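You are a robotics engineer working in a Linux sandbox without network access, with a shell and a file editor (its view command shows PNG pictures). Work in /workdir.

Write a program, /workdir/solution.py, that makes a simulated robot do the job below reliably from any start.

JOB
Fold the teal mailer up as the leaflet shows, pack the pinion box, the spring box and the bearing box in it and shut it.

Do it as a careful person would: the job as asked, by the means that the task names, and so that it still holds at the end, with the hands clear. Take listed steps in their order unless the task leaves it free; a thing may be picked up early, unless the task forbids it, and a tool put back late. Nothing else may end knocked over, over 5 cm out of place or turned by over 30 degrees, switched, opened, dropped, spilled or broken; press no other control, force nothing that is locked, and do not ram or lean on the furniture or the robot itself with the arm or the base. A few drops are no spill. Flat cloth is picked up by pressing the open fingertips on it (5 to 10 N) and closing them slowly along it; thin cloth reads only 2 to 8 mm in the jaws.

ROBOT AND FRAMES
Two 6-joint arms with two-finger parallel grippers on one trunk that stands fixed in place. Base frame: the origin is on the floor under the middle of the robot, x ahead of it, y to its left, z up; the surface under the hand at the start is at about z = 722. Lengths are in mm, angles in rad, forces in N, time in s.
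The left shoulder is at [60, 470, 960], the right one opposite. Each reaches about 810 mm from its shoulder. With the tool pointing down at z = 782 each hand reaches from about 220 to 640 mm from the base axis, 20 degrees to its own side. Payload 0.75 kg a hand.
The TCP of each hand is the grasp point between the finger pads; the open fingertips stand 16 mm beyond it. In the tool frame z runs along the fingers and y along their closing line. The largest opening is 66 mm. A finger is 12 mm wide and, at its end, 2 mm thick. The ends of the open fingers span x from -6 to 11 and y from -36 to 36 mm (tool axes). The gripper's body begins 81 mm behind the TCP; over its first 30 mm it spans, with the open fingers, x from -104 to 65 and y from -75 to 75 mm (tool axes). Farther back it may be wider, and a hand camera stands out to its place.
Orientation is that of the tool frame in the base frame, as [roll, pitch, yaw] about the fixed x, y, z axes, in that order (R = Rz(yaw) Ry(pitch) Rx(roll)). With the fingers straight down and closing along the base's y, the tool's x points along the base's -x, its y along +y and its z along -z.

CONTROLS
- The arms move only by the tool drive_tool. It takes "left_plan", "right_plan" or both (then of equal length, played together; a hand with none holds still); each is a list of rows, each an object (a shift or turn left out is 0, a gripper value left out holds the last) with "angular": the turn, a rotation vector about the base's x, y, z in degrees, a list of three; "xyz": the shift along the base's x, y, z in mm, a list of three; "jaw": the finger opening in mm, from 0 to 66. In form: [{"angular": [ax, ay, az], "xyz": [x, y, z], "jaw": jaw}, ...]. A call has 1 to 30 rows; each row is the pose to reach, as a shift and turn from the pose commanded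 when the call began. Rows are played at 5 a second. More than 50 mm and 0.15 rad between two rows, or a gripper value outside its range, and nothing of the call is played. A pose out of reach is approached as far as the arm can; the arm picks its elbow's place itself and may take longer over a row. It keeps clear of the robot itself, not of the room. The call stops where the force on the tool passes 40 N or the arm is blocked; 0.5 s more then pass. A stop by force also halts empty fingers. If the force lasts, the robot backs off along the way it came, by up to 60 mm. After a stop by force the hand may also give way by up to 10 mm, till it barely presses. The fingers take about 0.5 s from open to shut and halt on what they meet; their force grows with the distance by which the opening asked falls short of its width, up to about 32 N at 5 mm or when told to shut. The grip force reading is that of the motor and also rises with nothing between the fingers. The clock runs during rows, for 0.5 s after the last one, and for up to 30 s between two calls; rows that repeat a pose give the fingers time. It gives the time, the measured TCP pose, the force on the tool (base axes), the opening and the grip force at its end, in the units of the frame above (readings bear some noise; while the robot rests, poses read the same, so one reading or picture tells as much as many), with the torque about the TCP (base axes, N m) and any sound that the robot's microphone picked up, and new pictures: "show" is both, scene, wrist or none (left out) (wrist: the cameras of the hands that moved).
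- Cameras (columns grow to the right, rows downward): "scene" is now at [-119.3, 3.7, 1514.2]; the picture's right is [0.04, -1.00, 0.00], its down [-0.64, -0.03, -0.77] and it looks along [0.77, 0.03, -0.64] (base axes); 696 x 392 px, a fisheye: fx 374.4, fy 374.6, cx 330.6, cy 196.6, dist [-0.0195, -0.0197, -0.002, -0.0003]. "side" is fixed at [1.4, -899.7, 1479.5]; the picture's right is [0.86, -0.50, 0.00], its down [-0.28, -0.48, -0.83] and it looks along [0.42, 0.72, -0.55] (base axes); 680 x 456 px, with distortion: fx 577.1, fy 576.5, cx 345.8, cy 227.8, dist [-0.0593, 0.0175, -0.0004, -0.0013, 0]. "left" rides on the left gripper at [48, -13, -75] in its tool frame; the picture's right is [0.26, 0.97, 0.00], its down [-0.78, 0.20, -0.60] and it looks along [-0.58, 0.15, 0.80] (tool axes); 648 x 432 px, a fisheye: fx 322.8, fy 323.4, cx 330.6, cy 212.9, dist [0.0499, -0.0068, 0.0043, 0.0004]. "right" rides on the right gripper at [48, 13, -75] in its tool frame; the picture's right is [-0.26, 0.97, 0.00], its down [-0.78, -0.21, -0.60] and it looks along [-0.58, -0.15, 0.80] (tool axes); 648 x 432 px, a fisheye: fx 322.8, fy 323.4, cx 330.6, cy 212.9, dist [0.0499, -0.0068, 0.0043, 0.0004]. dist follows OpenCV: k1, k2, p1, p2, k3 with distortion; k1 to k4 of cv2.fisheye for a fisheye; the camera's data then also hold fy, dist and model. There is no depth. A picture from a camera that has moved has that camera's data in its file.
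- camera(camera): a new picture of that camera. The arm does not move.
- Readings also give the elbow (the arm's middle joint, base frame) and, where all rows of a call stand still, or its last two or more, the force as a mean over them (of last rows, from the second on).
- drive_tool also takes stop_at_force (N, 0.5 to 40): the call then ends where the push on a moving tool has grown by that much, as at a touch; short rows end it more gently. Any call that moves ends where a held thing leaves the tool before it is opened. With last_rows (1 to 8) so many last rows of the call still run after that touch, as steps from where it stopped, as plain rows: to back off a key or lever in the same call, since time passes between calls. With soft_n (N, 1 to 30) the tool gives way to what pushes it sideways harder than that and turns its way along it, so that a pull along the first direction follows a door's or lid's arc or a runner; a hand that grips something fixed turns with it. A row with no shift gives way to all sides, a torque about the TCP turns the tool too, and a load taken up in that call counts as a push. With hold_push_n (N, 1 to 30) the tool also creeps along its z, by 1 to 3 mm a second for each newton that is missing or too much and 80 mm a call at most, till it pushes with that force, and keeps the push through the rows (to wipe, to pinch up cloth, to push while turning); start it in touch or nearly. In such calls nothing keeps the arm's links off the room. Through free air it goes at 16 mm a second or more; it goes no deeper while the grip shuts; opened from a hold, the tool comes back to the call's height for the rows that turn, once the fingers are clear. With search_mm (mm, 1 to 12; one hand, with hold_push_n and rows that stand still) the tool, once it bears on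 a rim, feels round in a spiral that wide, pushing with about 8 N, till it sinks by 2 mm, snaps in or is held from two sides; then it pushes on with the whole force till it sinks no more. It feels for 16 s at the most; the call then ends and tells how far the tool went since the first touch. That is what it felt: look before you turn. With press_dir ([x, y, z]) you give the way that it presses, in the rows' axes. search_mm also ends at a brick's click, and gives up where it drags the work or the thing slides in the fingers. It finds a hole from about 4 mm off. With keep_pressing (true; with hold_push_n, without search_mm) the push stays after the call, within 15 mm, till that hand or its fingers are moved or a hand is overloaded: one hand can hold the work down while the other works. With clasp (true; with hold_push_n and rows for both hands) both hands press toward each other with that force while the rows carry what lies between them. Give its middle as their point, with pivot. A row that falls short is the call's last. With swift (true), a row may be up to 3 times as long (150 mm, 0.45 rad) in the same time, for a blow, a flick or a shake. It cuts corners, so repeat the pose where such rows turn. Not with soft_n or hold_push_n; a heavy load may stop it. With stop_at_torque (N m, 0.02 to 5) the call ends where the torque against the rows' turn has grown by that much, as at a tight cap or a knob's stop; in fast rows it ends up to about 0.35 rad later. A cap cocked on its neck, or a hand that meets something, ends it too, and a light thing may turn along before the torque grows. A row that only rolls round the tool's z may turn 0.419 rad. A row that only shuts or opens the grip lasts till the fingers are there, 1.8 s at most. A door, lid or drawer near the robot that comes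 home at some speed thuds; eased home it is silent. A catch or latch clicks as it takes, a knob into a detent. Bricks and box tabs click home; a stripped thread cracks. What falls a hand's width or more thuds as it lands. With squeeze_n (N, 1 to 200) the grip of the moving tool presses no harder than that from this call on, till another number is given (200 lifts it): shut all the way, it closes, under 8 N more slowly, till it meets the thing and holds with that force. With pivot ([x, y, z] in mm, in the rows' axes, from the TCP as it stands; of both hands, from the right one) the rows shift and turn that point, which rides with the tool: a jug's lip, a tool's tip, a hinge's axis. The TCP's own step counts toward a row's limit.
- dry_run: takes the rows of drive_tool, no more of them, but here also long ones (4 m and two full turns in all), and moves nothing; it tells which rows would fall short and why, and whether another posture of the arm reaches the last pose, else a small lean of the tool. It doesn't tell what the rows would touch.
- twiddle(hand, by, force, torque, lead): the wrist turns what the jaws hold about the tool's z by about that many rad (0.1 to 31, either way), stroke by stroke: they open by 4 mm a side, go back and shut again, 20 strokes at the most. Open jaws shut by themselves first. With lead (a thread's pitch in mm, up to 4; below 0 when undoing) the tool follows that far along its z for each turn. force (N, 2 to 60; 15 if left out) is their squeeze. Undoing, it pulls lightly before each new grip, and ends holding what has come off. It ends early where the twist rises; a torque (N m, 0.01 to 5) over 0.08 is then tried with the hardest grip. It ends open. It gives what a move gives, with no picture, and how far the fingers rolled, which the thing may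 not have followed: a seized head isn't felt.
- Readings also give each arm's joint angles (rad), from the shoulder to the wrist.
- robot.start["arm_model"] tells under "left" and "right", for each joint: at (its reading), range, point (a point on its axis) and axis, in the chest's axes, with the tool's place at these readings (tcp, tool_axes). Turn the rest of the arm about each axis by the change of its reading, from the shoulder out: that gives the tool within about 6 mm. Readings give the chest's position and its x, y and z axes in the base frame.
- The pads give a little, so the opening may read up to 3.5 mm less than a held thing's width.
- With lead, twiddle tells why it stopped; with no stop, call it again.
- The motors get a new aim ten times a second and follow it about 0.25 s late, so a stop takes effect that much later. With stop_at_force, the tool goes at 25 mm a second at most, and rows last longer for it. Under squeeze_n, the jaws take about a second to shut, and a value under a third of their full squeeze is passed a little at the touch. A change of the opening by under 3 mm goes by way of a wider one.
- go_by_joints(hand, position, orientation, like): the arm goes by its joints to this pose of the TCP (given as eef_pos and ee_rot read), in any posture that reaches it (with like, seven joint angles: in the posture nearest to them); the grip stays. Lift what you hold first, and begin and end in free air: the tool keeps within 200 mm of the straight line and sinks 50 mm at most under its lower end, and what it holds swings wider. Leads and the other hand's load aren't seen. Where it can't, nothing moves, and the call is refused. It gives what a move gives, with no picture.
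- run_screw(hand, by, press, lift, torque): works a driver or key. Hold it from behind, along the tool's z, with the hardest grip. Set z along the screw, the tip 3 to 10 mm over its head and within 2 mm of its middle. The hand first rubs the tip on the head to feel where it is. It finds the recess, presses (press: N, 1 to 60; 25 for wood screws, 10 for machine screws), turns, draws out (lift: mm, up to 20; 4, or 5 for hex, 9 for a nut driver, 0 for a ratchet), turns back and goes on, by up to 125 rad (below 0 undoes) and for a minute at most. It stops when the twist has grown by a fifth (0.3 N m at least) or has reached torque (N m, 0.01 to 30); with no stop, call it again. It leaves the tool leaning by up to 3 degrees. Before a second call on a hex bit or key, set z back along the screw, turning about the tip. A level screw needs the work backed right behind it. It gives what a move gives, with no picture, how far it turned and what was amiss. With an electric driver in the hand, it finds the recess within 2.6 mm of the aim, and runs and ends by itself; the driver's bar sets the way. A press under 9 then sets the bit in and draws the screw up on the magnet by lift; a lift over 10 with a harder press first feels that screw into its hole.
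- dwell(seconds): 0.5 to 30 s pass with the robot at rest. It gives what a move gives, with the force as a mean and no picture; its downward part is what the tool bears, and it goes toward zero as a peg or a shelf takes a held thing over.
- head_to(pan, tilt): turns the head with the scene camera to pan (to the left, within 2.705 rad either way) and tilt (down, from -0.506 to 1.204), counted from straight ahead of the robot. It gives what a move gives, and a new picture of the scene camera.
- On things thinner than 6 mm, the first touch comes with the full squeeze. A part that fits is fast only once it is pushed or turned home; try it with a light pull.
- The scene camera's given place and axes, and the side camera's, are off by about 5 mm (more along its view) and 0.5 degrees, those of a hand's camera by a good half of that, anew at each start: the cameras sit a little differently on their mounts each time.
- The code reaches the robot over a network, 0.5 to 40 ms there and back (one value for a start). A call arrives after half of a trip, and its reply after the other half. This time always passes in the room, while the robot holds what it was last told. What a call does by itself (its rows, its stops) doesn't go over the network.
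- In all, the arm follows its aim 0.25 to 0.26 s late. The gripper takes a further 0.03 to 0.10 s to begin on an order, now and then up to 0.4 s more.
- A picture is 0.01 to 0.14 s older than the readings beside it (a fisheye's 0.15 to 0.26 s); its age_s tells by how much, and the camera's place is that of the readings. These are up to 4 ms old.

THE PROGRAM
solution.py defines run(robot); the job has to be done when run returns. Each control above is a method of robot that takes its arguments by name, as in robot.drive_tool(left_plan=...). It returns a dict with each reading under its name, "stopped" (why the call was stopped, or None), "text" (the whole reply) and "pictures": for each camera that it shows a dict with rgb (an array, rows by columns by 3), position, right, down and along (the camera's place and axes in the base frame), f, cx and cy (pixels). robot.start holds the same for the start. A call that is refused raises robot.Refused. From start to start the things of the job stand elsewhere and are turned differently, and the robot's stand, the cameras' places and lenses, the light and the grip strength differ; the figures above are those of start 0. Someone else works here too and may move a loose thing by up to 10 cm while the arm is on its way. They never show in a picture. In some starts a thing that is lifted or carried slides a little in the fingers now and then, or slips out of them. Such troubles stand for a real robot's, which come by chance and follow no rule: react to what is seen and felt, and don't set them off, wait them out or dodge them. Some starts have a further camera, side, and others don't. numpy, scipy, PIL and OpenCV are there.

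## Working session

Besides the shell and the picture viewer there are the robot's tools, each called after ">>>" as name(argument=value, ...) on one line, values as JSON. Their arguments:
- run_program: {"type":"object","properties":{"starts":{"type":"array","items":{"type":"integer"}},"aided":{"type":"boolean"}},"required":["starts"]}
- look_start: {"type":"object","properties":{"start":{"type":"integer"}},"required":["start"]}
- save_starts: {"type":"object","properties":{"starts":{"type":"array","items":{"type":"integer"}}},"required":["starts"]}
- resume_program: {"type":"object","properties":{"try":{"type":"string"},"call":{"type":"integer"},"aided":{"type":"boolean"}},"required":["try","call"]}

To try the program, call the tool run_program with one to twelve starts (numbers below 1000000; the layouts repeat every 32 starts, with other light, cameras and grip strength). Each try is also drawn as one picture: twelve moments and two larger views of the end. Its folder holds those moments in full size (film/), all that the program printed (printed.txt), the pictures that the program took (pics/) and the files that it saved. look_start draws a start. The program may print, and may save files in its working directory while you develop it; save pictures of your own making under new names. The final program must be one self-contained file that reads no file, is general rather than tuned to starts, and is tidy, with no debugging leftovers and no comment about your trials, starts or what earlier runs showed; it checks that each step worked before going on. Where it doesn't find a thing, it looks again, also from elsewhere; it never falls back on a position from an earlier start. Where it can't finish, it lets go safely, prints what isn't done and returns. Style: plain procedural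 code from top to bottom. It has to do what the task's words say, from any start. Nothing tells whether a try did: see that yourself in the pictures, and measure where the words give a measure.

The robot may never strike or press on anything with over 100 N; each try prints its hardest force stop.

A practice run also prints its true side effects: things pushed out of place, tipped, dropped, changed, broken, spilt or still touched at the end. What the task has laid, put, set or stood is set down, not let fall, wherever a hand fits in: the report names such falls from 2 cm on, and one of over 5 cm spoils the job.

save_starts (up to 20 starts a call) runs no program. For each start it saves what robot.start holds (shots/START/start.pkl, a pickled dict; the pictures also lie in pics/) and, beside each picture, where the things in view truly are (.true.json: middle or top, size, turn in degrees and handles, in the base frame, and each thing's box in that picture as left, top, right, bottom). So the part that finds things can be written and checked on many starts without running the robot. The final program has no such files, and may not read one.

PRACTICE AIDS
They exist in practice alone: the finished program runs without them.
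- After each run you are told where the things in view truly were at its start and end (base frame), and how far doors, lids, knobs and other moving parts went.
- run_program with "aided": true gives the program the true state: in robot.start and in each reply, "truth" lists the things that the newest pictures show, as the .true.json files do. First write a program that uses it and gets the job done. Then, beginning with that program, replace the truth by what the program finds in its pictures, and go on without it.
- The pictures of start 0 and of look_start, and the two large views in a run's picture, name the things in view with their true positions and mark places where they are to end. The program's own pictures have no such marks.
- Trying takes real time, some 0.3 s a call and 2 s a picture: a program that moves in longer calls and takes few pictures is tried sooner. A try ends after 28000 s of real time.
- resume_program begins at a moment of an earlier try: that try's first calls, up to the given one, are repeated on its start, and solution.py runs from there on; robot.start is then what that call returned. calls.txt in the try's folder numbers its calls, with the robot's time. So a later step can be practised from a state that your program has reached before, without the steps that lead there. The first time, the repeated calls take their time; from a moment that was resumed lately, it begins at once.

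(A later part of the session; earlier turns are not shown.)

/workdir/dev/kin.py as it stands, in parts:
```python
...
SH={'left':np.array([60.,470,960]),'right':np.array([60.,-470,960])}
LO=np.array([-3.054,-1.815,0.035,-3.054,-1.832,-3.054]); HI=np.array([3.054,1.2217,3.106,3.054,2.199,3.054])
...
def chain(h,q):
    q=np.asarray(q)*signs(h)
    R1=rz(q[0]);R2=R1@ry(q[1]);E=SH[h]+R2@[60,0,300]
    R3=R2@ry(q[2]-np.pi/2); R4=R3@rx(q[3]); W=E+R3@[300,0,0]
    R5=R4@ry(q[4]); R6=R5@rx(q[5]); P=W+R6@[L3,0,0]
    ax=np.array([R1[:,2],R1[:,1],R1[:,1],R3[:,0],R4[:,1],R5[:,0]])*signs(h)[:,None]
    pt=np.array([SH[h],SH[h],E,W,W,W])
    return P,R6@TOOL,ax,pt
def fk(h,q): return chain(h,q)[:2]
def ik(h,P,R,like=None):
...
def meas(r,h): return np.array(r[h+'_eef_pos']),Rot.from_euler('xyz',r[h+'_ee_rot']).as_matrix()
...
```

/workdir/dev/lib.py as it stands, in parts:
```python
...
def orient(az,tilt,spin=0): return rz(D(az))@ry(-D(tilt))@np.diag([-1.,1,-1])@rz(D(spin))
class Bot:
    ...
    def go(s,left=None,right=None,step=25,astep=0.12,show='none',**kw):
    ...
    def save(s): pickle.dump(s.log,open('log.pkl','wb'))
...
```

>>> run_program(starts=[7])

```text
start 7: the program ran to its end; ended at 402 s after 274 calls; force stops 0; side effects: none; picture: runs/008_start7/film.png
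truly, at the start (base frame, mm): teal mailer middle [361.0, 133.0, 723.0], turned -87.0 degrees; pinion box middle [329.0, -163.0, 734.0], turned -90.0 degrees; teal mailer inside top [365.0, 134.0, 725.0], turned -87.0 degrees; spring box middle [409.0, -164.0, 734.0], turned -90.0 degrees; bearing box middle [487.0, -165.0, 734.0], turned -90.0 degrees; order tray middle [409.0, -164.0, 728.0], turned -90.0 degrees; teal mailer right inner wall middle [372.0, -47.0, 723.0], turned to -0.0 degrees (shut 90.0, open 0.0); green club t-shirt middle [417.0, -344.0, 748.0], its own corners (two of the hem, then the upper outer ends) [[523.0, -395.0, 724.0], [429.0, -300.0, 724.0], [426.0, -331.0, 728.0], [461.0, -433.0, 723.0]], the middle of its top edge [351.0, -328.0, 726.0], 22% lying open; teal mailer right wall top middle [370.0, -14.0, 723.0], turned to -0.0 degrees (shut 90.0, open 0.0); teal mailer right outer wall middle [368.0, 20.0, 723.0], turned to -0.0 degrees (shut 90.0, open 0.0); teal mailer front wall middle [280.0, 129.0, 723.0], turned to 0.0 degrees (shut 90.0, open 0.0); teal mailer right back ear middle [448.0, 36.0, 723.0], turned to 0.0 degrees (shut 90.0, open 0.0); teal mailer right front ear middle [287.0, 27.0, 723.0], turned to -0.0 degrees (shut 90.0, open 0.0); teal mailer left front ear middle [275.0, 231.0, 723.0], turned to -0.0 degrees (shut 90.0, open 0.0); teal mailer back wall middle [443.0, 138.0, 723.0], turned to -0.0 degrees (shut 90.0, open 0.0); teal mailer left outer wall middle [355.0, 247.0, 723.0], turned to -0.0 degrees (shut 90.0, open 0.0)
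truly, at the end (base frame, mm): teal mailer middle [361.0, 133.0, 723.0], turned -87.0 degrees; pinion box middle [329.0, -163.0, 734.0], turned -90.0 degrees; teal mailer inside top [365.0, 134.0, 725.0], turned -87.0 degrees; spring box middle [409.0, -164.0, 734.0], turned -90.0 degrees; bearing box middle [487.0, -165.0, 734.0], turned -90.0 degrees; teal mailer right front ear middle [287.0, 27.0, 723.0], turned to -0.0 degrees (shut 90.0, open 0.0); teal mailer front wall middle [280.0, 129.0, 723.0], turned to 0.0 degrees (shut 90.0, open 0.0); teal mailer right outer wall middle [368.0, 20.0, 723.0], turned to -0.0 degrees (shut 90.0, open 0.0); teal mailer right wall top middle [370.0, -14.0, 723.0], turned to -0.0 degrees (shut 90.0, open 0.0); teal mailer right inner wall middle [372.0, -47.0, 723.0], turned to -0.0 degrees (shut 90.0, open 0.0); teal mailer right back ear middle [448.0, 36.0, 723.0], turned to 0.0 degrees (shut 90.0, open 0.0); teal mailer back wall middle [443.0, 138.0, 723.0], turned to -0.0 degrees (shut 90.0, open 0.0); teal mailer left front ear middle [275.0, 231.0, 723.0], turned to -0.0 degrees (shut 90.0, open 0.0); teal mailer left outer wall middle [355.0, 247.0, 723.0], turned to -0.0 degrees (shut 90.0, open 0.0); teal mailer left back ear middle [436.0, 240.0, 723.0], turned to 0.0 degrees (shut 90.0, open 0.0); teal mailer right lid wing middle [529.0, 48.0, 723.0], turned to 0.0 degrees (shut 90.0, open 0.0)
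truly, parts that move: teal mailer right inner wall turns from 90 (shut) to 0 (open) degrees: -0 at the start, -0 to -0 on the way, -0 at the end; teal mailer right wall top turns from 90 (shut) to 0 (open) degrees: -0 at the start, -0 to -0 on the way, -0 at the end; teal mailer right outer wall turns from 90 (shut) to 0 (open) degrees: -0 at the start, -0 to -0 on the way, -0 at the end; teal mailer front wall turns from 90 (shut) to 0 (open) degrees: 0 at the start, 0 to 0 on the way, 0 at the end; teal mailer right back ear turns from 90 (shut) to 0 (open) degrees: 0 at the start, 0 to 0 on the way, 0 at the end; teal mailer right front ear turns from 90 (shut) to 0 (open) degrees: -0 at the start, -0 to -0 on the way, -0 at the end; teal mailer left front ear turns from 90 (shut) to 0 (open) degrees: -0 at the start, -0 to -0 on the way, -0 at the end; teal mailer back wall turns from 90 (shut) to 0 (open) degrees: -0 at the start, -0 to -0 on the way, -0 at the end
```

```bash
cd /workdir; cat > /tmp/s.py <<'E'
import sys; sys.path.insert(0,'/workdir/dev')
from util import *; from lib import *
np.set_printoptions(suppress=True,linewidth=200,precision=2)
def grav(h,q):
    P,R,ax,pt=chain(h,q); g=np.array([0,0,-1.])
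    T=lambda c,j0:np.array([ax[j]@np.cross(c-pt[j],g) if j<=j0 else 0 for j in range(6)])/1000
    return np.array([T(pt[2],1),T(pt[3],2),T(P,5),T(P-100*R[:,0],5)-T(P,5)]).T
L=pickle.load(open(f'runs/008_start7/log.pkl','rb'))
for h,sl in (('left',L[1:137]),('right',L[138:])):
    X=[];Y=[];TT=[];prev=None
    for k,(cmd,r,pics) in enumerate(sl):
        qm=ik(h,*meas(r,h),like=q6(r,h)); qc=ik(h,*cmd[h],like=qm)
        P,R,ax,pt=chain(h,qm); F=r.get(h+'_mean force',r[h+'_ft_force']); tau=np.cross(ax,P-pt)@F/1000+ax@r[h+'_ft_torque']
        if k<110 and k%5 in (1,2,3):
            J=np.vstack([np.cross(ax,P-pt).T,ax.T]); Ji=np.linalg.inv(J); G=grav(h,qm)
            X.append(np.c_[Ji[:,:3]*1000,np.diag(np.sign(qc-prev)),np.diag(G[:,0])[:,1:2],np.diag(G[:,1])[:,1:3],np.diag(G[:,2])[:,1:5],np.diag(G[:,3])[:,3:]]); Y.append((qm-qc)*1000); TT.append(np.r_[tau,np.sign(qc-prev)])
        if k>=110 and k<123: print(np.round(cmd[h][0]),np.round(P-cmd[h][0],1),np.round(F,1),np.round((qm-qc)*1000),np.round(tau,2))
        prev=qc
    X=np.vstack(X);Y=np.concatenate(Y); x=np.linalg.lstsq(X,Y,rcond=None)[0]; TT=np.array(TT)
    print(h,x[:3],x[3:9],x[9:].round(),(Y-X@x).reshape(-1,6).std(0).round(1))
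    print(' fric torque',[(round((TT[:,j]*TT[:,6+j]).mean(),2),round((TT[:,j]*TT[:,6+j]).std(),2)) for j in range(6)])
E
python3 /tmp/s.py| sed 's/np.float64//g'
```

```text
[330. 150. 800.] [ 30.9 208.3  71.4] [ 9.3 -2.8 -2.1] [ -571.  -149.  -198.  -820.   990. -1835.] [-0.31 -0.07 -3.06  0.25 -1.88  0.14]
[330. 150. 745.] [ 33.  208.3  97.1] [1.4 0.1 2.9] [ -572.  -269.  -151. -2044.   864.  -592.] [-0.42 -0.96 -0.95  0.18 -0.08  0.25]
[330. 150. 735.] [ 33.2 208.4  97. ] [1.5 0.1 3.5] [ -570.  -276.  -142. -2171.   820.  -464.] [-0.33 -1.19 -1.09  0.12 -0.07  0.16]
[330. 150. 728.] [ 33.5 207.   97.1] [1.9 0.1 3.5] [ -565.  -282.  -135. -2240.   785.  -390.] [-0.49 -1.21 -1.19  0.21 -0.1   0.26]
[330. 150. 720.] [ 33.3 207.6  97.7] [ 1.9 -0.4  3.6] [ -566.  -292.  -121. -2305.   743.  -326.] [-0.36 -1.33 -1.32  0.31 -0.17  0.26]
[330. 150. 714.] [ 33.3 206.5  97.6] [ 2.2 -0.1  3.2] [ -560.  -298.  -113. -2348.   710.  -281.] [-0.41 -1.21 -1.31  0.19 -0.22  0.21]
[335. 150. 714.] [ 26.7 206.9  95.7] [-6.1  1.4  1.6] [ -550.  -295.  -101. -2297.   721.  -322.] [-0.02  0.37  2.26  0.13  1.17  0.28]
[325. 150. 714.] [ 30.5 208.3  92.5] [ 8.2 -1.9 -3.3] [ -570.  -290.  -104. -2395.   696.  -244.] [-0.5  -0.13 -2.86  0.14 -1.69  0.18]
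[330. 155. 714.] [ 25.4 203.2  92.5] [ 7.9 -1.7 -3.9] [ -548.  -290.  -105. -2348.   692.  -270.] [-0.52  0.12 -2.61  0.11 -1.63  0.17]
[330. 145. 714.] [ 22.4 205.   92.7] [ 1.5  0.5 -2.1] [ -544.  -300.   -76. -2341.   710.  -288.] [-0.13  0.48 -0.18 -0.3  -0.31 -0.18]
[330. 150. 724.] [ 20.8 200.7  90.7] [ 1.9 -1.3 -5.1] [ -535.  -283.   -99. -2272.   749.  -352.] [ 0.13  1.13 -0.2   0.09 -0.76 -0.03]
[330. 150. 734.] [ 19.7 201.   89.8] [-1.4 -0.5 -5.9] [ -534.  -271.  -112. -2184.   803.  -440.] [ 0.38  1.83  1.35 -0.04 -0.13 -0.09]
[330. 150. 800.] [ 20.7 201.8  89. ] [-1.   0.1 -5.3] [ -539.  -201.  -196.  -832.  1041. -1779.] [ 0.15  1.58  1.32 -0.09 -0.16 -0.1 ]
left [-271.48  277.91  -23.43] [-61.01  -8.33  -6.98  19.72 -64.7  403.71] [ -1701.   2326.  -9576.    438.   3996.   -491.  -7212.   -604.  -9061. -88676.] [ 245.1  112.7  308.   668.1  453.  1530.5]
 fric torque [((-0.22), (0.36)), ((-0.65), (0.93)), ((-1.74), (1.14)), ((-0.09), (0.27)), ((0.05), (1.19)), ((-0.06), (0.09))]Traceback (most recent call last):
  File "/tmp/s.py", line 13, in <module>
    P,R,ax,pt=chain(h,qm); F=r.get(h+'_mean force',r[h+'_ft_force']); tau=np.cross(ax,P-pt)@F/1000+ax@r[h+'_ft_torque']
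              ~~~~~^^^^^^
  File "/workdir/dev/kin.py", line 12, in chain
    q=np.asarray(q)*signs(h)
      ~~~~~~~~~~~~~^~~~~~~~~
TypeError: unsupported operand type(s) for *: 'NoneType' and 'float'
```

```bash
cd /workdir; cat > /tmp/s.py <<'E'
import sys; sys.path.insert(0,'/workdir/dev')
from util import *; from lib import *
np.set_printoptions(suppress=True,linewidth=200,precision=2)
L=pickle.load(open(f'runs/008_start7/log.pkl','rb'))
pe={h:0 for h in SH}
for k,(cmd,r,pics) in enumerate(L):
    for h in SH:
        P,R=meas(r,h); e=P-cmd[h][0]
        if np.linalg.norm(e-pe[h])>22: print(k,h,e.round(),np.degrees(rv(R@cmd[h][1].T)).round(),q6(r,h),[l for l in r['text'].split('\n') if not l.startswith(('left_','right_','chest','head','clock'))])
        pe[h]=e
E
python3 /tmp/s.py| head -12|cut -c1-600; head -5 runs/008_start7/printed.txt|cut -c1-400
```

```text
6 left [29. 88. -8.] [ 11.  -7. -41.] [0.79 0.35 1.77 0.2  0.94 3.06] ['left hand out of reach, approached as far as the arm can: row 12 (row 12: joint 6 at its end (1 is at the shoulder); short by 8.0 mm and 0.052 rad)', "left joints allow a turn about the tool's z of: [6.109, 0.0]"]
9 left [ 8. 97. -9.] [ 13.  -8. -45.] [0.83 0.34 1.8  0.25 0.86 3.06] ['left hand out of reach, approached as far as the arm can: row 2 (row 2: joint 6 at its end (1 is at the shoulder); short by 9.0 mm and 0.035 rad)', "left joints allow a turn about the tool's z of: [6.109, 0.0]"]
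11 left [-77.  70. -18.] [  15.  -23. -117.] [0.8  0.35 1.79 0.27 0.86 3.06] ['left hand out of reach, approached as far as the arm can: row 1 (row 1: joint 6 at its end (1 is at the shoulder); short by 7.0 mm and 0.122 rad)', "left joints allow a turn about the tool's z of: [6.109, 0.0]"]
16 left [ 28. 174.   8.] [-37.  65. 127.] [0.72 0.3  1.86 0.39 0.77 3.05] ['left hand out of reach, approached as far as the arm can: row 1 (row 1: joint 6 at its end (1 is at the shoulder); short by 7.0 mm and 0.07 rad)', "left joints allow a turn about the tool's z of: [6.109, 0.0]"]
46 left [-21. 161.  15.] [ 24.  18. 107.] [0.39 0.66 1.39 0.17 1.52 3.05] ['left hand out of reach, approached as far as the arm can: row 15 (row 15: joint 6 at its end (1 is at the shoulder); short by 3.0 mm and 0.052 rad)', "left joints allow a turn about the tool's z of: [6.109, 0.0]"]
66 left [-42. 136.  17.] [-5. 26. 55.] [0.69 0.1  2.15 0.22 0.97 3.05] ['left hand out of reach, approached as far as the arm can: row 7 (row 7: joint 6 at its end (1 is at the shoulder); short by 3.0 mm and 0.14 rad)', "left joints allow a turn about the tool's z of: [6.109, 0.0]"]
96 left [-11. 263.  -9.] [  18.    2. -123.] [ 0.38  0.01  2.39 -0.03  0.84 -3.05] ['left hand out of reach, approached as far as the arm can: row 1 (row 1: joint 6 at its end (1 is at the shoulder); short by 3.0 mm and 0.07 rad)', "left joints allow a turn about the tool's z of: [0.0, -6.109]"]
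106 left [-32. 277. -15.] [ -3.  -2. -98.] [ 0.31  0.35  1.81  0.13  1.21 -3.05] ['left hand out of reach, approached as far as the arm can: row 13 (row 13: joint 6 at its end (1 is at the shoulder); short by 3.0 mm and 0.052 rad)', "left joints allow a turn about the tool's z of: [0.0, -6.109]"]
111 left [ 31. 208.  71.] [  13.  -19. -119.] [ 0.24  0.19  2.02  0.2   1.13 -3.05] ['left hand out of reach, approached as far as the arm can: row 2 (row 2: joint 6 at its end (1 is at the shoulder); short by 24.0 mm and 0.087 rad)', "left joints allow a turn about the tool's z of: [0.0, -6.109]"]
112 left [ 33. 208.  97.] [  14.  -20. -118.] [ 0.24  0.24  2.06  0.21  1.01 -3.05] ['left hand out of reach, approached as far as the arm can: row 5 (row 5: joint 6 at its end (1 is at the shoulder); short by 10.0 mm and 0.017 rad)', "left joints allow a turn about the tool's z of: [0.0, -6.109]"]
150 right [ -5.  -6. -24.] [-3.  1.  1.] [1.05 0.96 1.02 0.72 0.65 0.02] ["right joints allow a turn about the tool's z of: [2.967, -2.967]"]
151 right [ 4. -2.  0.] [-1. -0.  0.] [1.08 0.97 1.04 0.76 0.61 0.06] ["right joints allow a turn about the tool's z of: [2.967, -3.142]"]Exception ignored on flushing sys.stdout:
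BrokenPipeError: [Errno 32] Broken pipe
```

```bash
cd /workdir; cat > /tmp/s.py <<'E'
import sys; sys.path.insert(0,'/workdir/dev')
from util import *; from lib import *
np.set_printoptions(suppress=True,linewidth=200,precision=2)
def grav(h,q):
    P,R,ax,pt=chain(h,q); g=np.array([0,0,-1.])
    T=lambda c,j0:np.array([ax[j]@np.cross(c-pt[j],g) if j<=j0 else 0 for j in range(6)])/1000
    return np.array([T(pt[2],1),T(pt[3],2),T(P,5),T(P-100*R[:,0],5)-T(P,5)]).T
L=pickle.load(open(f'runs/008_start7/log.pkl','rb'))
print([k for k,l in enumerate(L) if 'out of reach' in l[1]['text'] and k>137])
for h,sl in (('right',L[138:]),):
    X=[];Y=[];TT=[];prev=None
    for k,(cmd,r,pics) in enumerate(sl):
        if 'out of reach' in r['text']: break
        qm=ik(h,*meas(r,h),like=q6(r,h)); 
        if qm is None: continue
        qc=ik(h,*cmd[h],like=qm)
        if qc is None: continue
        P,R,ax,pt=chain(h,qm); F=r.get(h+'_mean force',r[h+'_ft_force']); tau=np.cross(ax,P-pt)@F/1000+ax@r[h+'_ft_torque']
        if k<110 and k%5 in (1,2,3):
            J=np.vstack([np.cross(ax,P-pt).T,ax.T]); Ji=np.linalg.inv(J); G=grav(h,qm)
            X.append(np.c_[Ji[:,:3]*1000,np.diag(np.sign(qc-prev)),np.diag(G[:,0])[:,1:2],np.diag(G[:,1])[:,1:3],np.diag(G[:,2])[:,1:5],np.diag(G[:,3])[:,3:]]); Y.append((qm-qc)*1000); TT.append(np.r_[tau,np.sign(qc-prev)])
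        if k<12: print(k,np.sign(qc-prev) if k else '',np.round((qm-qc)*1000),np.round(tau,2))
        if k>=110 and k<123: print(np.round(cmd[h][0]),np.round(P-cmd[h][0],1),np.round(F,1),np.round((qm-qc)*1000),np.round(tau,2))
        prev=qc
    X=np.vstack(X);Y=np.concatenate(Y); x=np.linalg.lstsq(X,Y,rcond=None)[0]; TT=np.array(TT)
    print(h,len(TT),x[:3],x[3:9],x[9:].round(),(Y-X@x).reshape(-1,6).std(0).round(1))
    print(' fric torque',[(round((TT[:,j]*TT[:,6+j]).mean(),2),round((TT[:,j]*TT[:,6+j]).std(),2)) for j in range(6)])
E
python3 /tmp/s.py| sed 's/np.float64//g'
```

```text
[158, 159, 160, 163, 165, 167, 173, 175, 183, 184, 188, 189, 190, 191, 192, 198, 200, 201, 202, 203, 206, 208, 210, 213, 218, 223, 228, 231, 233, 235, 236, 237, 243, 252, 253, 255, 261]
0  [-4.  1.  6. -4. 18.  6.] [ 0.08  1.31  3.66 -0.12  2.41  0.09]
1 [-1. -1.  1. -1.  1.  1.] [  6.  34. -18.  -1.  21.  -1.] [-0.   -0.01 -3.48  0.08 -2.84 -0.09]
2 [ 1. -1. -1. -1.  1. -1.] [ -6.  34. -10.   5.  25.  -2.] [-0.43  2.13  0.31 -0.06 -0.57  0.12]
3 [-1. -1. -1.  1. -1.  1.] [  2.  42. -24.   2.  37.  -9.] [ 0.27  2.29  0.73  0.02 -0.25 -0.07]
4 [-1.  1.  1.  1. -1. -1.] [  3.  29. -29.   1.  34.  -3.] [-0.03 -0.8  -2.98  0.04 -2.12 -0.  ]
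5 [-1.  1. -1.  1. -1. -1.] [  6.   3.  -4. -19.  20.  28.] [ 1.74  0.29  2.93 -0.25  2.4   0.08]
6 [-1. -1. -1.  1. -1. -1.] [  2.  36. -10. -18.  29.  26.] [ 0.05  2.66  0.95 -0.32 -0.29  0.06]
7 [-1.  1. -1. -1.  1. -1.] [  6.   8. -14. -20.  24.  33.] [ 1.82  0.23  2.96 -0.12  2.59  0.11]
8 [-1.  1. -1.  1.  1. -1.] [  3.  13. -23. -21.  33.  30.] [ 1.85  0.21  2.81 -0.26  2.55  0.08]
9 [ 1. -1.  1.  1. -1. -1.] [ -4.  25. -29. -24.  25.  31.] [-1.15 -0.67 -1.55  0.24 -1.23  0.11]
10 [ 1.  1. -1. -1. -1.  1.] [-4.  5.  3. -8. 15. -1.] [ 0.85  0.6   3.25 -0.36  2.37 -0.06]
11 [1. 1. 1. 1. 1. 1.] [ -7.  -2.  -2. -13.  13.   3.] [-0.26 -2.01 -1.26  0.04 -0.32 -0.14]
right 12 [3.75 1.89 5.96] [ -4.05 -14.34  -0.96  -0.51  -1.64  -4.76] [-16.  50.  -5. -14.  61.  52.  88. -19. -66. -61.] [1.7 3.  5.8 3.9 5.8 3.7]
 fric torque [((-0.58), (0.62)), ((-1.46), (1.28)), ((-1.78), (1.1)), ((-0.07), (0.2)), ((-0.17), (1.74)), ((-0.11), (0.04))]
```

```bash
cd /workdir
cat > solution.py <<'E'
import sys; sys.path.insert(0,'/workdir/dev')
from lib import *
def run(robot):
    b=Bot(robot); rng=np.random.default_rng(1); Q={}
    for h in SH: b.cmd[h]=(b.cmd[h][0],np.diag([-1.,1,-1])); Q[h]=ik(h,*b.cmd[h])
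    def jm(h,q,st=0.06,hold=0):
        n=int(np.abs(q-Q[h]).max()/st)+1
        b.go(**{h:[fk(h,Q[h]+(q-Q[h])*i/n) for i in range(1,n+1)]+[(None,None)]*hold},step=48,astep=0.148); Q[h]=q
    for h in ('left','right'):
        o='right' if h=='left' else 'left'; sg=1 if h=='left' else -1
        jm(o,ik(o,np.array([300,-350*sg,980]),orient(0,0)))
        n=0
        while n<20:
            P=np.array([rng.uniform(280,480),rng.uniform(-40,320) if h=='left' else rng.uniform(-200,160),rng.uniform(830,900)])
            a0=np.degrees(np.arctan2(*(P-SH[h])[[1,0]]))
            R=orient(a0+rng.uniform(-60,60),rng.uniform(0,45),rng.uniform(-100,100)); q=ik(h,P,R)
            if q is None or (q<LO+0.25).any() or (q>HI-0.25).any() or q[4]<0.5 or q[2]<0.7: continue
            n+=1
            jm(h,q,0.1)
            for k in range(4):
                jm(h,Q[h]+rng.choice([-1,1],6)*0.05*(1 if k<3 else 0.3),0.02)
        P=np.array([330,110+40*sg,800]); 
        for spin in (0,90):
            R=orient(-60*sg,30,spin*sg); jm(h,ik(h,P,R))
            for d in ([0,0,-55],[0,0,-65],[0,0,-72],[0,0,-80],[0,0,-86],[5,0,-86],[-5,0,-86],[0,5,-86],[0,-5,-86],[0,0,-76],[0,0,-66],[0,0,0]):
                jm(h,ik(h,P+d,R),0.03,2)
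    b.save()
    print([k for k,l in enumerate(b.log) if 'out of reach' in l[1]['text']])
E
```

```text
(no output)
```

>>> run_program(starts=[7])

```text
start 7: the program ran to its end; ended at 527 s after 275 calls; force stops 11, the hardest at 54 N; side effects: none; picture: runs/009_start7/film.png
truly, at the start (base frame, mm): teal mailer middle [361.0, 133.0, 723.0], turned -87.0 degrees; pinion box middle [329.0, -163.0, 734.0], turned -90.0 degrees; teal mailer inside top [365.0, 134.0, 725.0], turned -87.0 degrees; spring box middle [409.0, -164.0, 734.0], turned -90.0 degrees; bearing box middle [487.0, -165.0, 734.0], turned -90.0 degrees; order tray middle [409.0, -164.0, 728.0], turned -90.0 degrees; teal mailer right inner wall middle [372.0, -47.0, 723.0], turned to -0.0 degrees (shut 90.0, open 0.0); green club t-shirt middle [417.0, -344.0, 748.0], its own corners (two of the hem, then the upper outer ends) [[523.0, -395.0, 724.0], [429.0, -300.0, 724.0], [426.0, -331.0, 728.0], [461.0, -433.0, 723.0]], the middle of its top edge [351.0, -328.0, 726.0], 22% lying open; teal mailer right wall top middle [370.0, -14.0, 723.0], turned to -0.0 degrees (shut 90.0, open 0.0); teal mailer right outer wall middle [368.0, 20.0, 723.0], turned to -0.0 degrees (shut 90.0, open 0.0); teal mailer front wall middle [280.0, 129.0, 723.0], turned to 0.0 degrees (shut 90.0, open 0.0); teal mailer right back ear middle [448.0, 36.0, 723.0], turned to 0.0 degrees (shut 90.0, open 0.0); teal mailer right front ear middle [287.0, 27.0, 723.0], turned to -0.0 degrees (shut 90.0, open 0.0); teal mailer left front ear middle [275.0, 231.0, 723.0], turned to -0.0 degrees (shut 90.0, open 0.0); teal mailer back wall middle [443.0, 138.0, 723.0], turned to -0.0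 degrees (shut 90.0, open 0.0); teal mailer left outer wall middle [355.0, 247.0, 723.0], turned to -0.0 degrees (shut 90.0, open 0.0)
truly, at the end (base frame, mm): teal mailer middle [382.0, 123.0, 724.0], turned -87.0 degrees; pinion box middle [329.0, -163.0, 734.0], turned -90.0 degrees; teal mailer inside top [386.0, 124.0, 725.0], turned -87.0 degrees; spring box middle [409.0, -164.0, 734.0], turned -90.0 degrees; bearing box middle [487.0, -165.0, 734.0], turned -90.0 degrees; teal mailer right front ear middle [307.0, 17.0, 724.0], turned to 0.6 degrees (shut 90.0, open 0.0); teal mailer front wall middle [301.0, 119.0, 724.0], turned to 0.0 degrees (shut 90.0, open 0.0); teal mailer right outer wall middle [389.0, 9.0, 724.0], turned to 0.1 degrees (shut 90.0, open 0.0); teal mailer right wall top middle [390.0, -24.0, 724.0], turned to -0.0 degrees (shut 90.0, open 0.0); teal mailer right inner wall middle [392.0, -57.0, 724.0], turned to -0.0 degrees (shut 90.0, open 0.0); teal mailer right back ear middle [468.0, 25.0, 724.0], turned to 0.6 degrees (shut 90.0, open 0.0); teal mailer back wall middle [464.0, 128.0, 724.0], turned to -0.0 degrees (shut 90.0, open 0.0); teal mailer left front ear middle [296.0, 221.0, 724.0], turned to 1.0 degrees (shut 90.0, open 0.0); teal mailer left outer wall middle [376.0, 237.0, 724.0], turned to -0.0 degrees (shut 90.0, open 0.0); teal mailer left back ear middle [457.0, 230.0, 724.0], turned to 0.4 degrees (shut 90.0, open 0.0); teal mailer left wall top middle [374.0, 271.0, 724.0], turned to 0.0 degrees (shut 90.0, open 0.0)
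truly, parts that move: teal mailer right inner wall turns from 90 (shut) to 0 (open) degrees: -0 at the start, -0.1 to -0 on the way, -0 at the end; teal mailer right wall top turns from 90 (shut) to 0 (open) degrees: -0 at the start, -0.2 to -0 on the way, -0 at the end; teal mailer right outer wall turns from 90 (shut) to 0 (open) degrees: -0 at the start, -0 to 0.8 on the way, 0.1 at the end; teal mailer front wall turns from 90 (shut) to 0 (open) degrees: 0 at the start, 0 to 0.4 on the way, 0 at the end; teal mailer right back ear turns from 90 (shut) to 0 (open) degrees: 0 at the start, 0 to 0.7 on the way, 0.6 at the end; teal mailer right front ear turns from 90 (shut) to 0 (open) degrees: -0 at the start, -0 to 0.7 on the way, 0.6 at the end; teal mailer left front ear turns from 90 (shut) to 0 (open) degrees: -0 at the start, -0 to 1.4 on the way, 1 at the end; teal mailer back wall turns from 90 (shut) to 0 (open) degrees: -0 at the start, -0.1 to 0.1 on the way, -0 at the end
STOP stopped in row 3 (left hand): the force on the tool passed its limit at 40 N (the readings are from after the stop); the commanded pose is now the measured one
STOP stopped in row 3 (left hand): the force on the tool passed its limit at 40 N (the readings are from after the stop); the commanded pose is now the measured one
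STOP stopped in row 3 (left hand): the force on the tool passed its limit at 46 N (the readings are from after the stop); the commanded pose is now the measured one
STOP stopped in row 3 (left hand): the force on the tool passed its limit at 40 N (the readings are from after the stop); the commanded pose is now the measured one
STOP stopped in row 3 (left hand): the force on the tool passed its limit at 40 N (the readings are from after the stop); the commanded pose is now the measured one
STOP stopped in row 3 (left hand): the force on the tool passed its limit at 45 N (the readings are from after the stop); the commanded pose is now the measured one
STOP stopped in row 3 (left hand): the force on the tool passed its limit at 45 N (the readings are from after the stop); the commanded pose is now the measured one
STOP stopped in row 3 (left hand): the force on the tool passed its limit at 47 N (the readings are from after the stop); the commanded pose is now the measured one
STOP stopped in row 4 (left hand): the force on the tool passed its limit at 54 N (the readings are from after the stop); the commanded pose is now the measured one
STOP stopped in row 3 (left hand): the force on the tool passed its limit at 51 N (the readings are from after the stop); the commanded pose is now the measured one
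STOP stopped in row 3 (left hand): the force on the tool passed its limit at 40 N (the readings are from after the stop); the commanded pose is now the measured one
[]
```

```bash
cd /workdir; cat > /tmp/s.py <<'E'
import sys; sys.path.insert(0,'/workdir/dev')
from util import *; from lib import *
np.set_printoptions(suppress=True,linewidth=200,precision=2)
def grav(h,q):
    P,R,ax,pt=chain(h,q); g=np.array([0,0,-1.])
    T=lambda c,j0:np.array([ax[j]@np.cross(c-pt[j],g) if j<=j0 else 0 for j in range(6)])/1000
    return np.array([T(pt[2],1),T(pt[3],2),T(P,5),T(P-100*R[:,0],5)-T(P,5)]).T
L=pickle.load(open(f'runs/009_start7/log.pkl','rb'))
for h in SH:
    X=[];Y=[];prev=None;k0=0;shown=0
    for k,(cmd,r,pics) in enumerate(L):
        qm=ik(h,*meas(r,h),like=q6(r,h)); qc=ik(h,*cmd[h],like=qm)
        if prev is None or np.abs(qc-prev).max()<1e-6: prev=qc; continue
        P,R,ax,pt=chain(h,qm); F=r.get(h+'_mean force',r[h+'_ft_force'])
        if abs(cmd[h][0][0]-330)<1e-3: k0=1
        if not k0 and np.allclose(np.abs(qc-prev),0.05,atol=1e-3):
            J=np.vstack([np.cross(ax,P-pt).T,ax.T]); Ji=np.linalg.inv(J); G=grav(h,qm)
            X.append(np.c_[Ji[:,:3]*1000,np.diag(np.sign(qc-prev)),np.diag(G[:,0])[:,1:2],np.diag(G[:,1])[:,1:3],np.diag(G[:,2])[:,1:5],np.diag(G[:,3])[:,3:]]); Y.append((qm-qc)*1000)
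        if k0 and shown<13: shown+=1; print(np.round(cmd[h][0]),np.round(P-cmd[h][0],1),np.round(F,1),np.round((qm-qc)*1000),bool(r['stopped']))
        prev=qc
    X=np.vstack(X);Y=np.concatenate(Y); x=np.linalg.lstsq(X,Y,rcond=None)[0]
    print(h,len(Y)//6,x[:3],x[3:9],x[9:].round(),(Y-X@x).reshape(-1,6).std(0).round(1))
E
python3 /tmp/s.py| sed 's/np.float64//g'
```

```text
[330. 150. 800.] [1.1 2.5 6. ] [ 0.9 -0.5  3. ] [  -9.  -19.   -6. -187.   29.  179.] False
[327. 146. 761.] [-1.7  4.1  4. ] [-3.4  3.1  2.5] [  -4.  -20.    6. -223.   -7.  218.] False
[330. 150. 745.] [-1.6  3.9  4.8] [-2.1  2.2  4.6] [  -5.  -23.    7. -200.  -15.  195.] False
[330. 150. 735.] [-1.3  3.   8.1] [-4.3  5.8 11.9] [  -5.  -32.   12. -147.  -15.  143.] False
[330. 150. 728.] [ 0.6 -0.7 14.6] [-8.8 10.5 22.5] [  -4.  -46.   12. -128.  -11.  127.] False
[330. 150. 720.] [ 3.4 -4.3 22.7] [-12.4  14.4  33.4] [  -4.  -64.   14. -104.   -7.  106.] False
[334. 144. 743.] [ 0.  0. -0.] [ 0.9 -0.4  2.6] [0. 0. 0. 0. 0. 0.] True
[342. 136. 743.] [-0.  0. -0.] [ 4.1 -2.2 -1.3] [0. 0. 0. 0. 0. 0.] True
[325. 150. 714.] [ 16.5 -13.7  28.3] [-1.4  4.  30.7] [-11. -56. -13. -12.  16.  29.] False
[330. 155. 714.] [ 11.7 -18.8  28.3] [-4.3 -2.1 22.5] [  5. -55. -14.  -4.  20.  27.] False
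[342. 136. 743.] [-0.  0. -0.] [-11.9  14.1  36.3] [0. 0. 0. 0. 0. 0.] True
[330. 150. 724.] [ 12.2 -14.3  18.3] [ 1.9 -4.8  8.4] [ -5. -26. -19.  14.  28.   4.] False
[330. 150. 734.] [ 7.6 -7.9  9.3] [ 3.5 -6.  -0.4] [ -4. -11. -14.  15.  14.  -6.] False
left 60 [1.3  0.09 9.06] [ -5.29 -12.11  -8.85  -1.94  -2.47  -4.99] [ 59. -27.  59.  38. -13.  60.  21.  -6.  -6.  16.] [2.  3.2 5.4 3.7 4.1 4.4]
[330.  70. 800.] [ 1.6 -7.9 -2.3] [ -6.2 -10.1   2.4] [-9. -6. 10. 11. 22. -7.] False
[330.  70. 745.] [ 2.5 -6.3 -0.4] [-3.2 -9.2  4.7] [ -9.  -6.   6.  14.  20. -23.] False
[330.  70. 735.] [ 5.1 -1.3  8.9] [ -5.  -11.2  11.2] [ -9. -16.  -5.   8.  25. -22.] False
[330.  70. 728.] [ 6.3  1.2 16. ] [ -4.8 -11.3  16.5] [ -9. -27.  -5.   8.  24. -25.] False
[330.  70. 720.] [ 8.7  5.  23.8] [ -5.3 -12.3  20.9] [ -9. -37. -11.   4.  24. -24.] False
[330.  70. 714.] [10.1  8.2 29.8] [ -6.6 -13.8  25. ] [ -9. -45. -13.   6.  20. -29.] False
[335.  70. 714.] [ 6.1  9.9 29.9] [ -8.5 -13.9  24.8] [ -2. -46.  -9.   6.  14. -20.] False
[325.  70. 714.] [15.8 10.  29.7] [ 3.   2.4 18.4] [-17. -37. -25.   7.   9. -36.] False
[330.  75. 714.] [11.6  6.4 29.7] [ -6.8 -14.2  24.3] [-12. -47.  -6.   0.  13. -21.] False
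[330.  65. 714.] [11.1 15.7 30.1] [ 4.6 10.3 13.3] [ -5. -32. -33.  -3.   2. -21.] False
[330.  70. 724.] [ 9.2  7.8 20.2] [1.5 2.3 9.7] [ -9. -25. -14.   4.  -3. -29.] False
[330.  70. 734.] [ 7.1  3.9 10.1] [5.1 9.9 3.8] [ -8.  -9. -15.  -0.   5. -20.] False
[330.  70. 800.] [  2.   -5.3 -14.7] [ 5.  10.4 -5.4] [ -7.  30. -17.   3.  25.  -4.] False
right 60 [4.07 0.28 8.53] [ -4.13 -14.4   -5.75  -3.09  -2.84  -7.44] [ 39.  -7.  32.  31.   4.  42.  12. -39. -30.  62.] [2.1 3.5 5.4 3.4 4.4 5. ]
```

```bash
cd /workdir; cat > /tmp/s.py <<'E'
import sys; sys.path.insert(0,'/workdir/dev')
from util import *; from lib import *
np.set_printoptions(suppress=True,linewidth=200,precision=2)
L=pickle.load(open(f'runs/009_start7/log.pkl','rb'))
h='right'; A=[];prev=None;k0=0
for k,(cmd,r,pics) in enumerate(L):
    qm=ik(h,*meas(r,h),like=q6(r,h)); qc=ik(h,cmd[h][0]+[4,0.3,8.5],cmd[h][1],like=qm)
    if prev is None or np.abs(qc-prev).max()<1e-6: prev=qc; continue
    prev=qc
    if abs(cmd[h][0][0]-330)<1e-3: k0=1
    if k0:
        P,R,ax,pt=chain(h,qm); F=r.get(h+'_mean force',r[h+'_ft_force'])
        A.append(np.r_[(qm-qc)*1000,np.cross(ax,P-pt)@F/1000+ax@r[h+'_ft_torque']])
A=np.array(A)
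for B in (A[:13],A[13:]):
  for j in range(6):
    x=np.polyfit(B[:,6+j],B[:,j],1); print(j,x,np.corrcoef(B[:,6+j],B[:,j])[0,1].round(2),B[:,6+j].std().round(2),B[:,j].std().round(1))
E
python3 /tmp/s.py| sed 's/np.float64//g'
```

```text
0 [ 4.78 -0.58] 0.73 0.5 3.3
1 [ 3.84 16.15] 0.91 4.66 19.7
2 [3.71 6.08] 0.96 3.26 12.7
3 [15.12 -3.93] 0.76 0.27 5.4
4 [ 3.94 -3.71] 0.74 1.61 8.6
5 [26.51  2.83] 0.69 0.16 6.3
0 [4.99 0.41] 0.79 0.48 3.0
1 [ 4.63 22.52] 0.97 6.05 29.0
2 [4.16 7.8 ] 0.99 2.97 12.5
3 [-3.49  6.74] -0.16 0.14 3.0
4 [5.02 4.11] 0.73 1.54 10.6
5 [ 80.8  -10.32] 0.88 0.08 7.2
```

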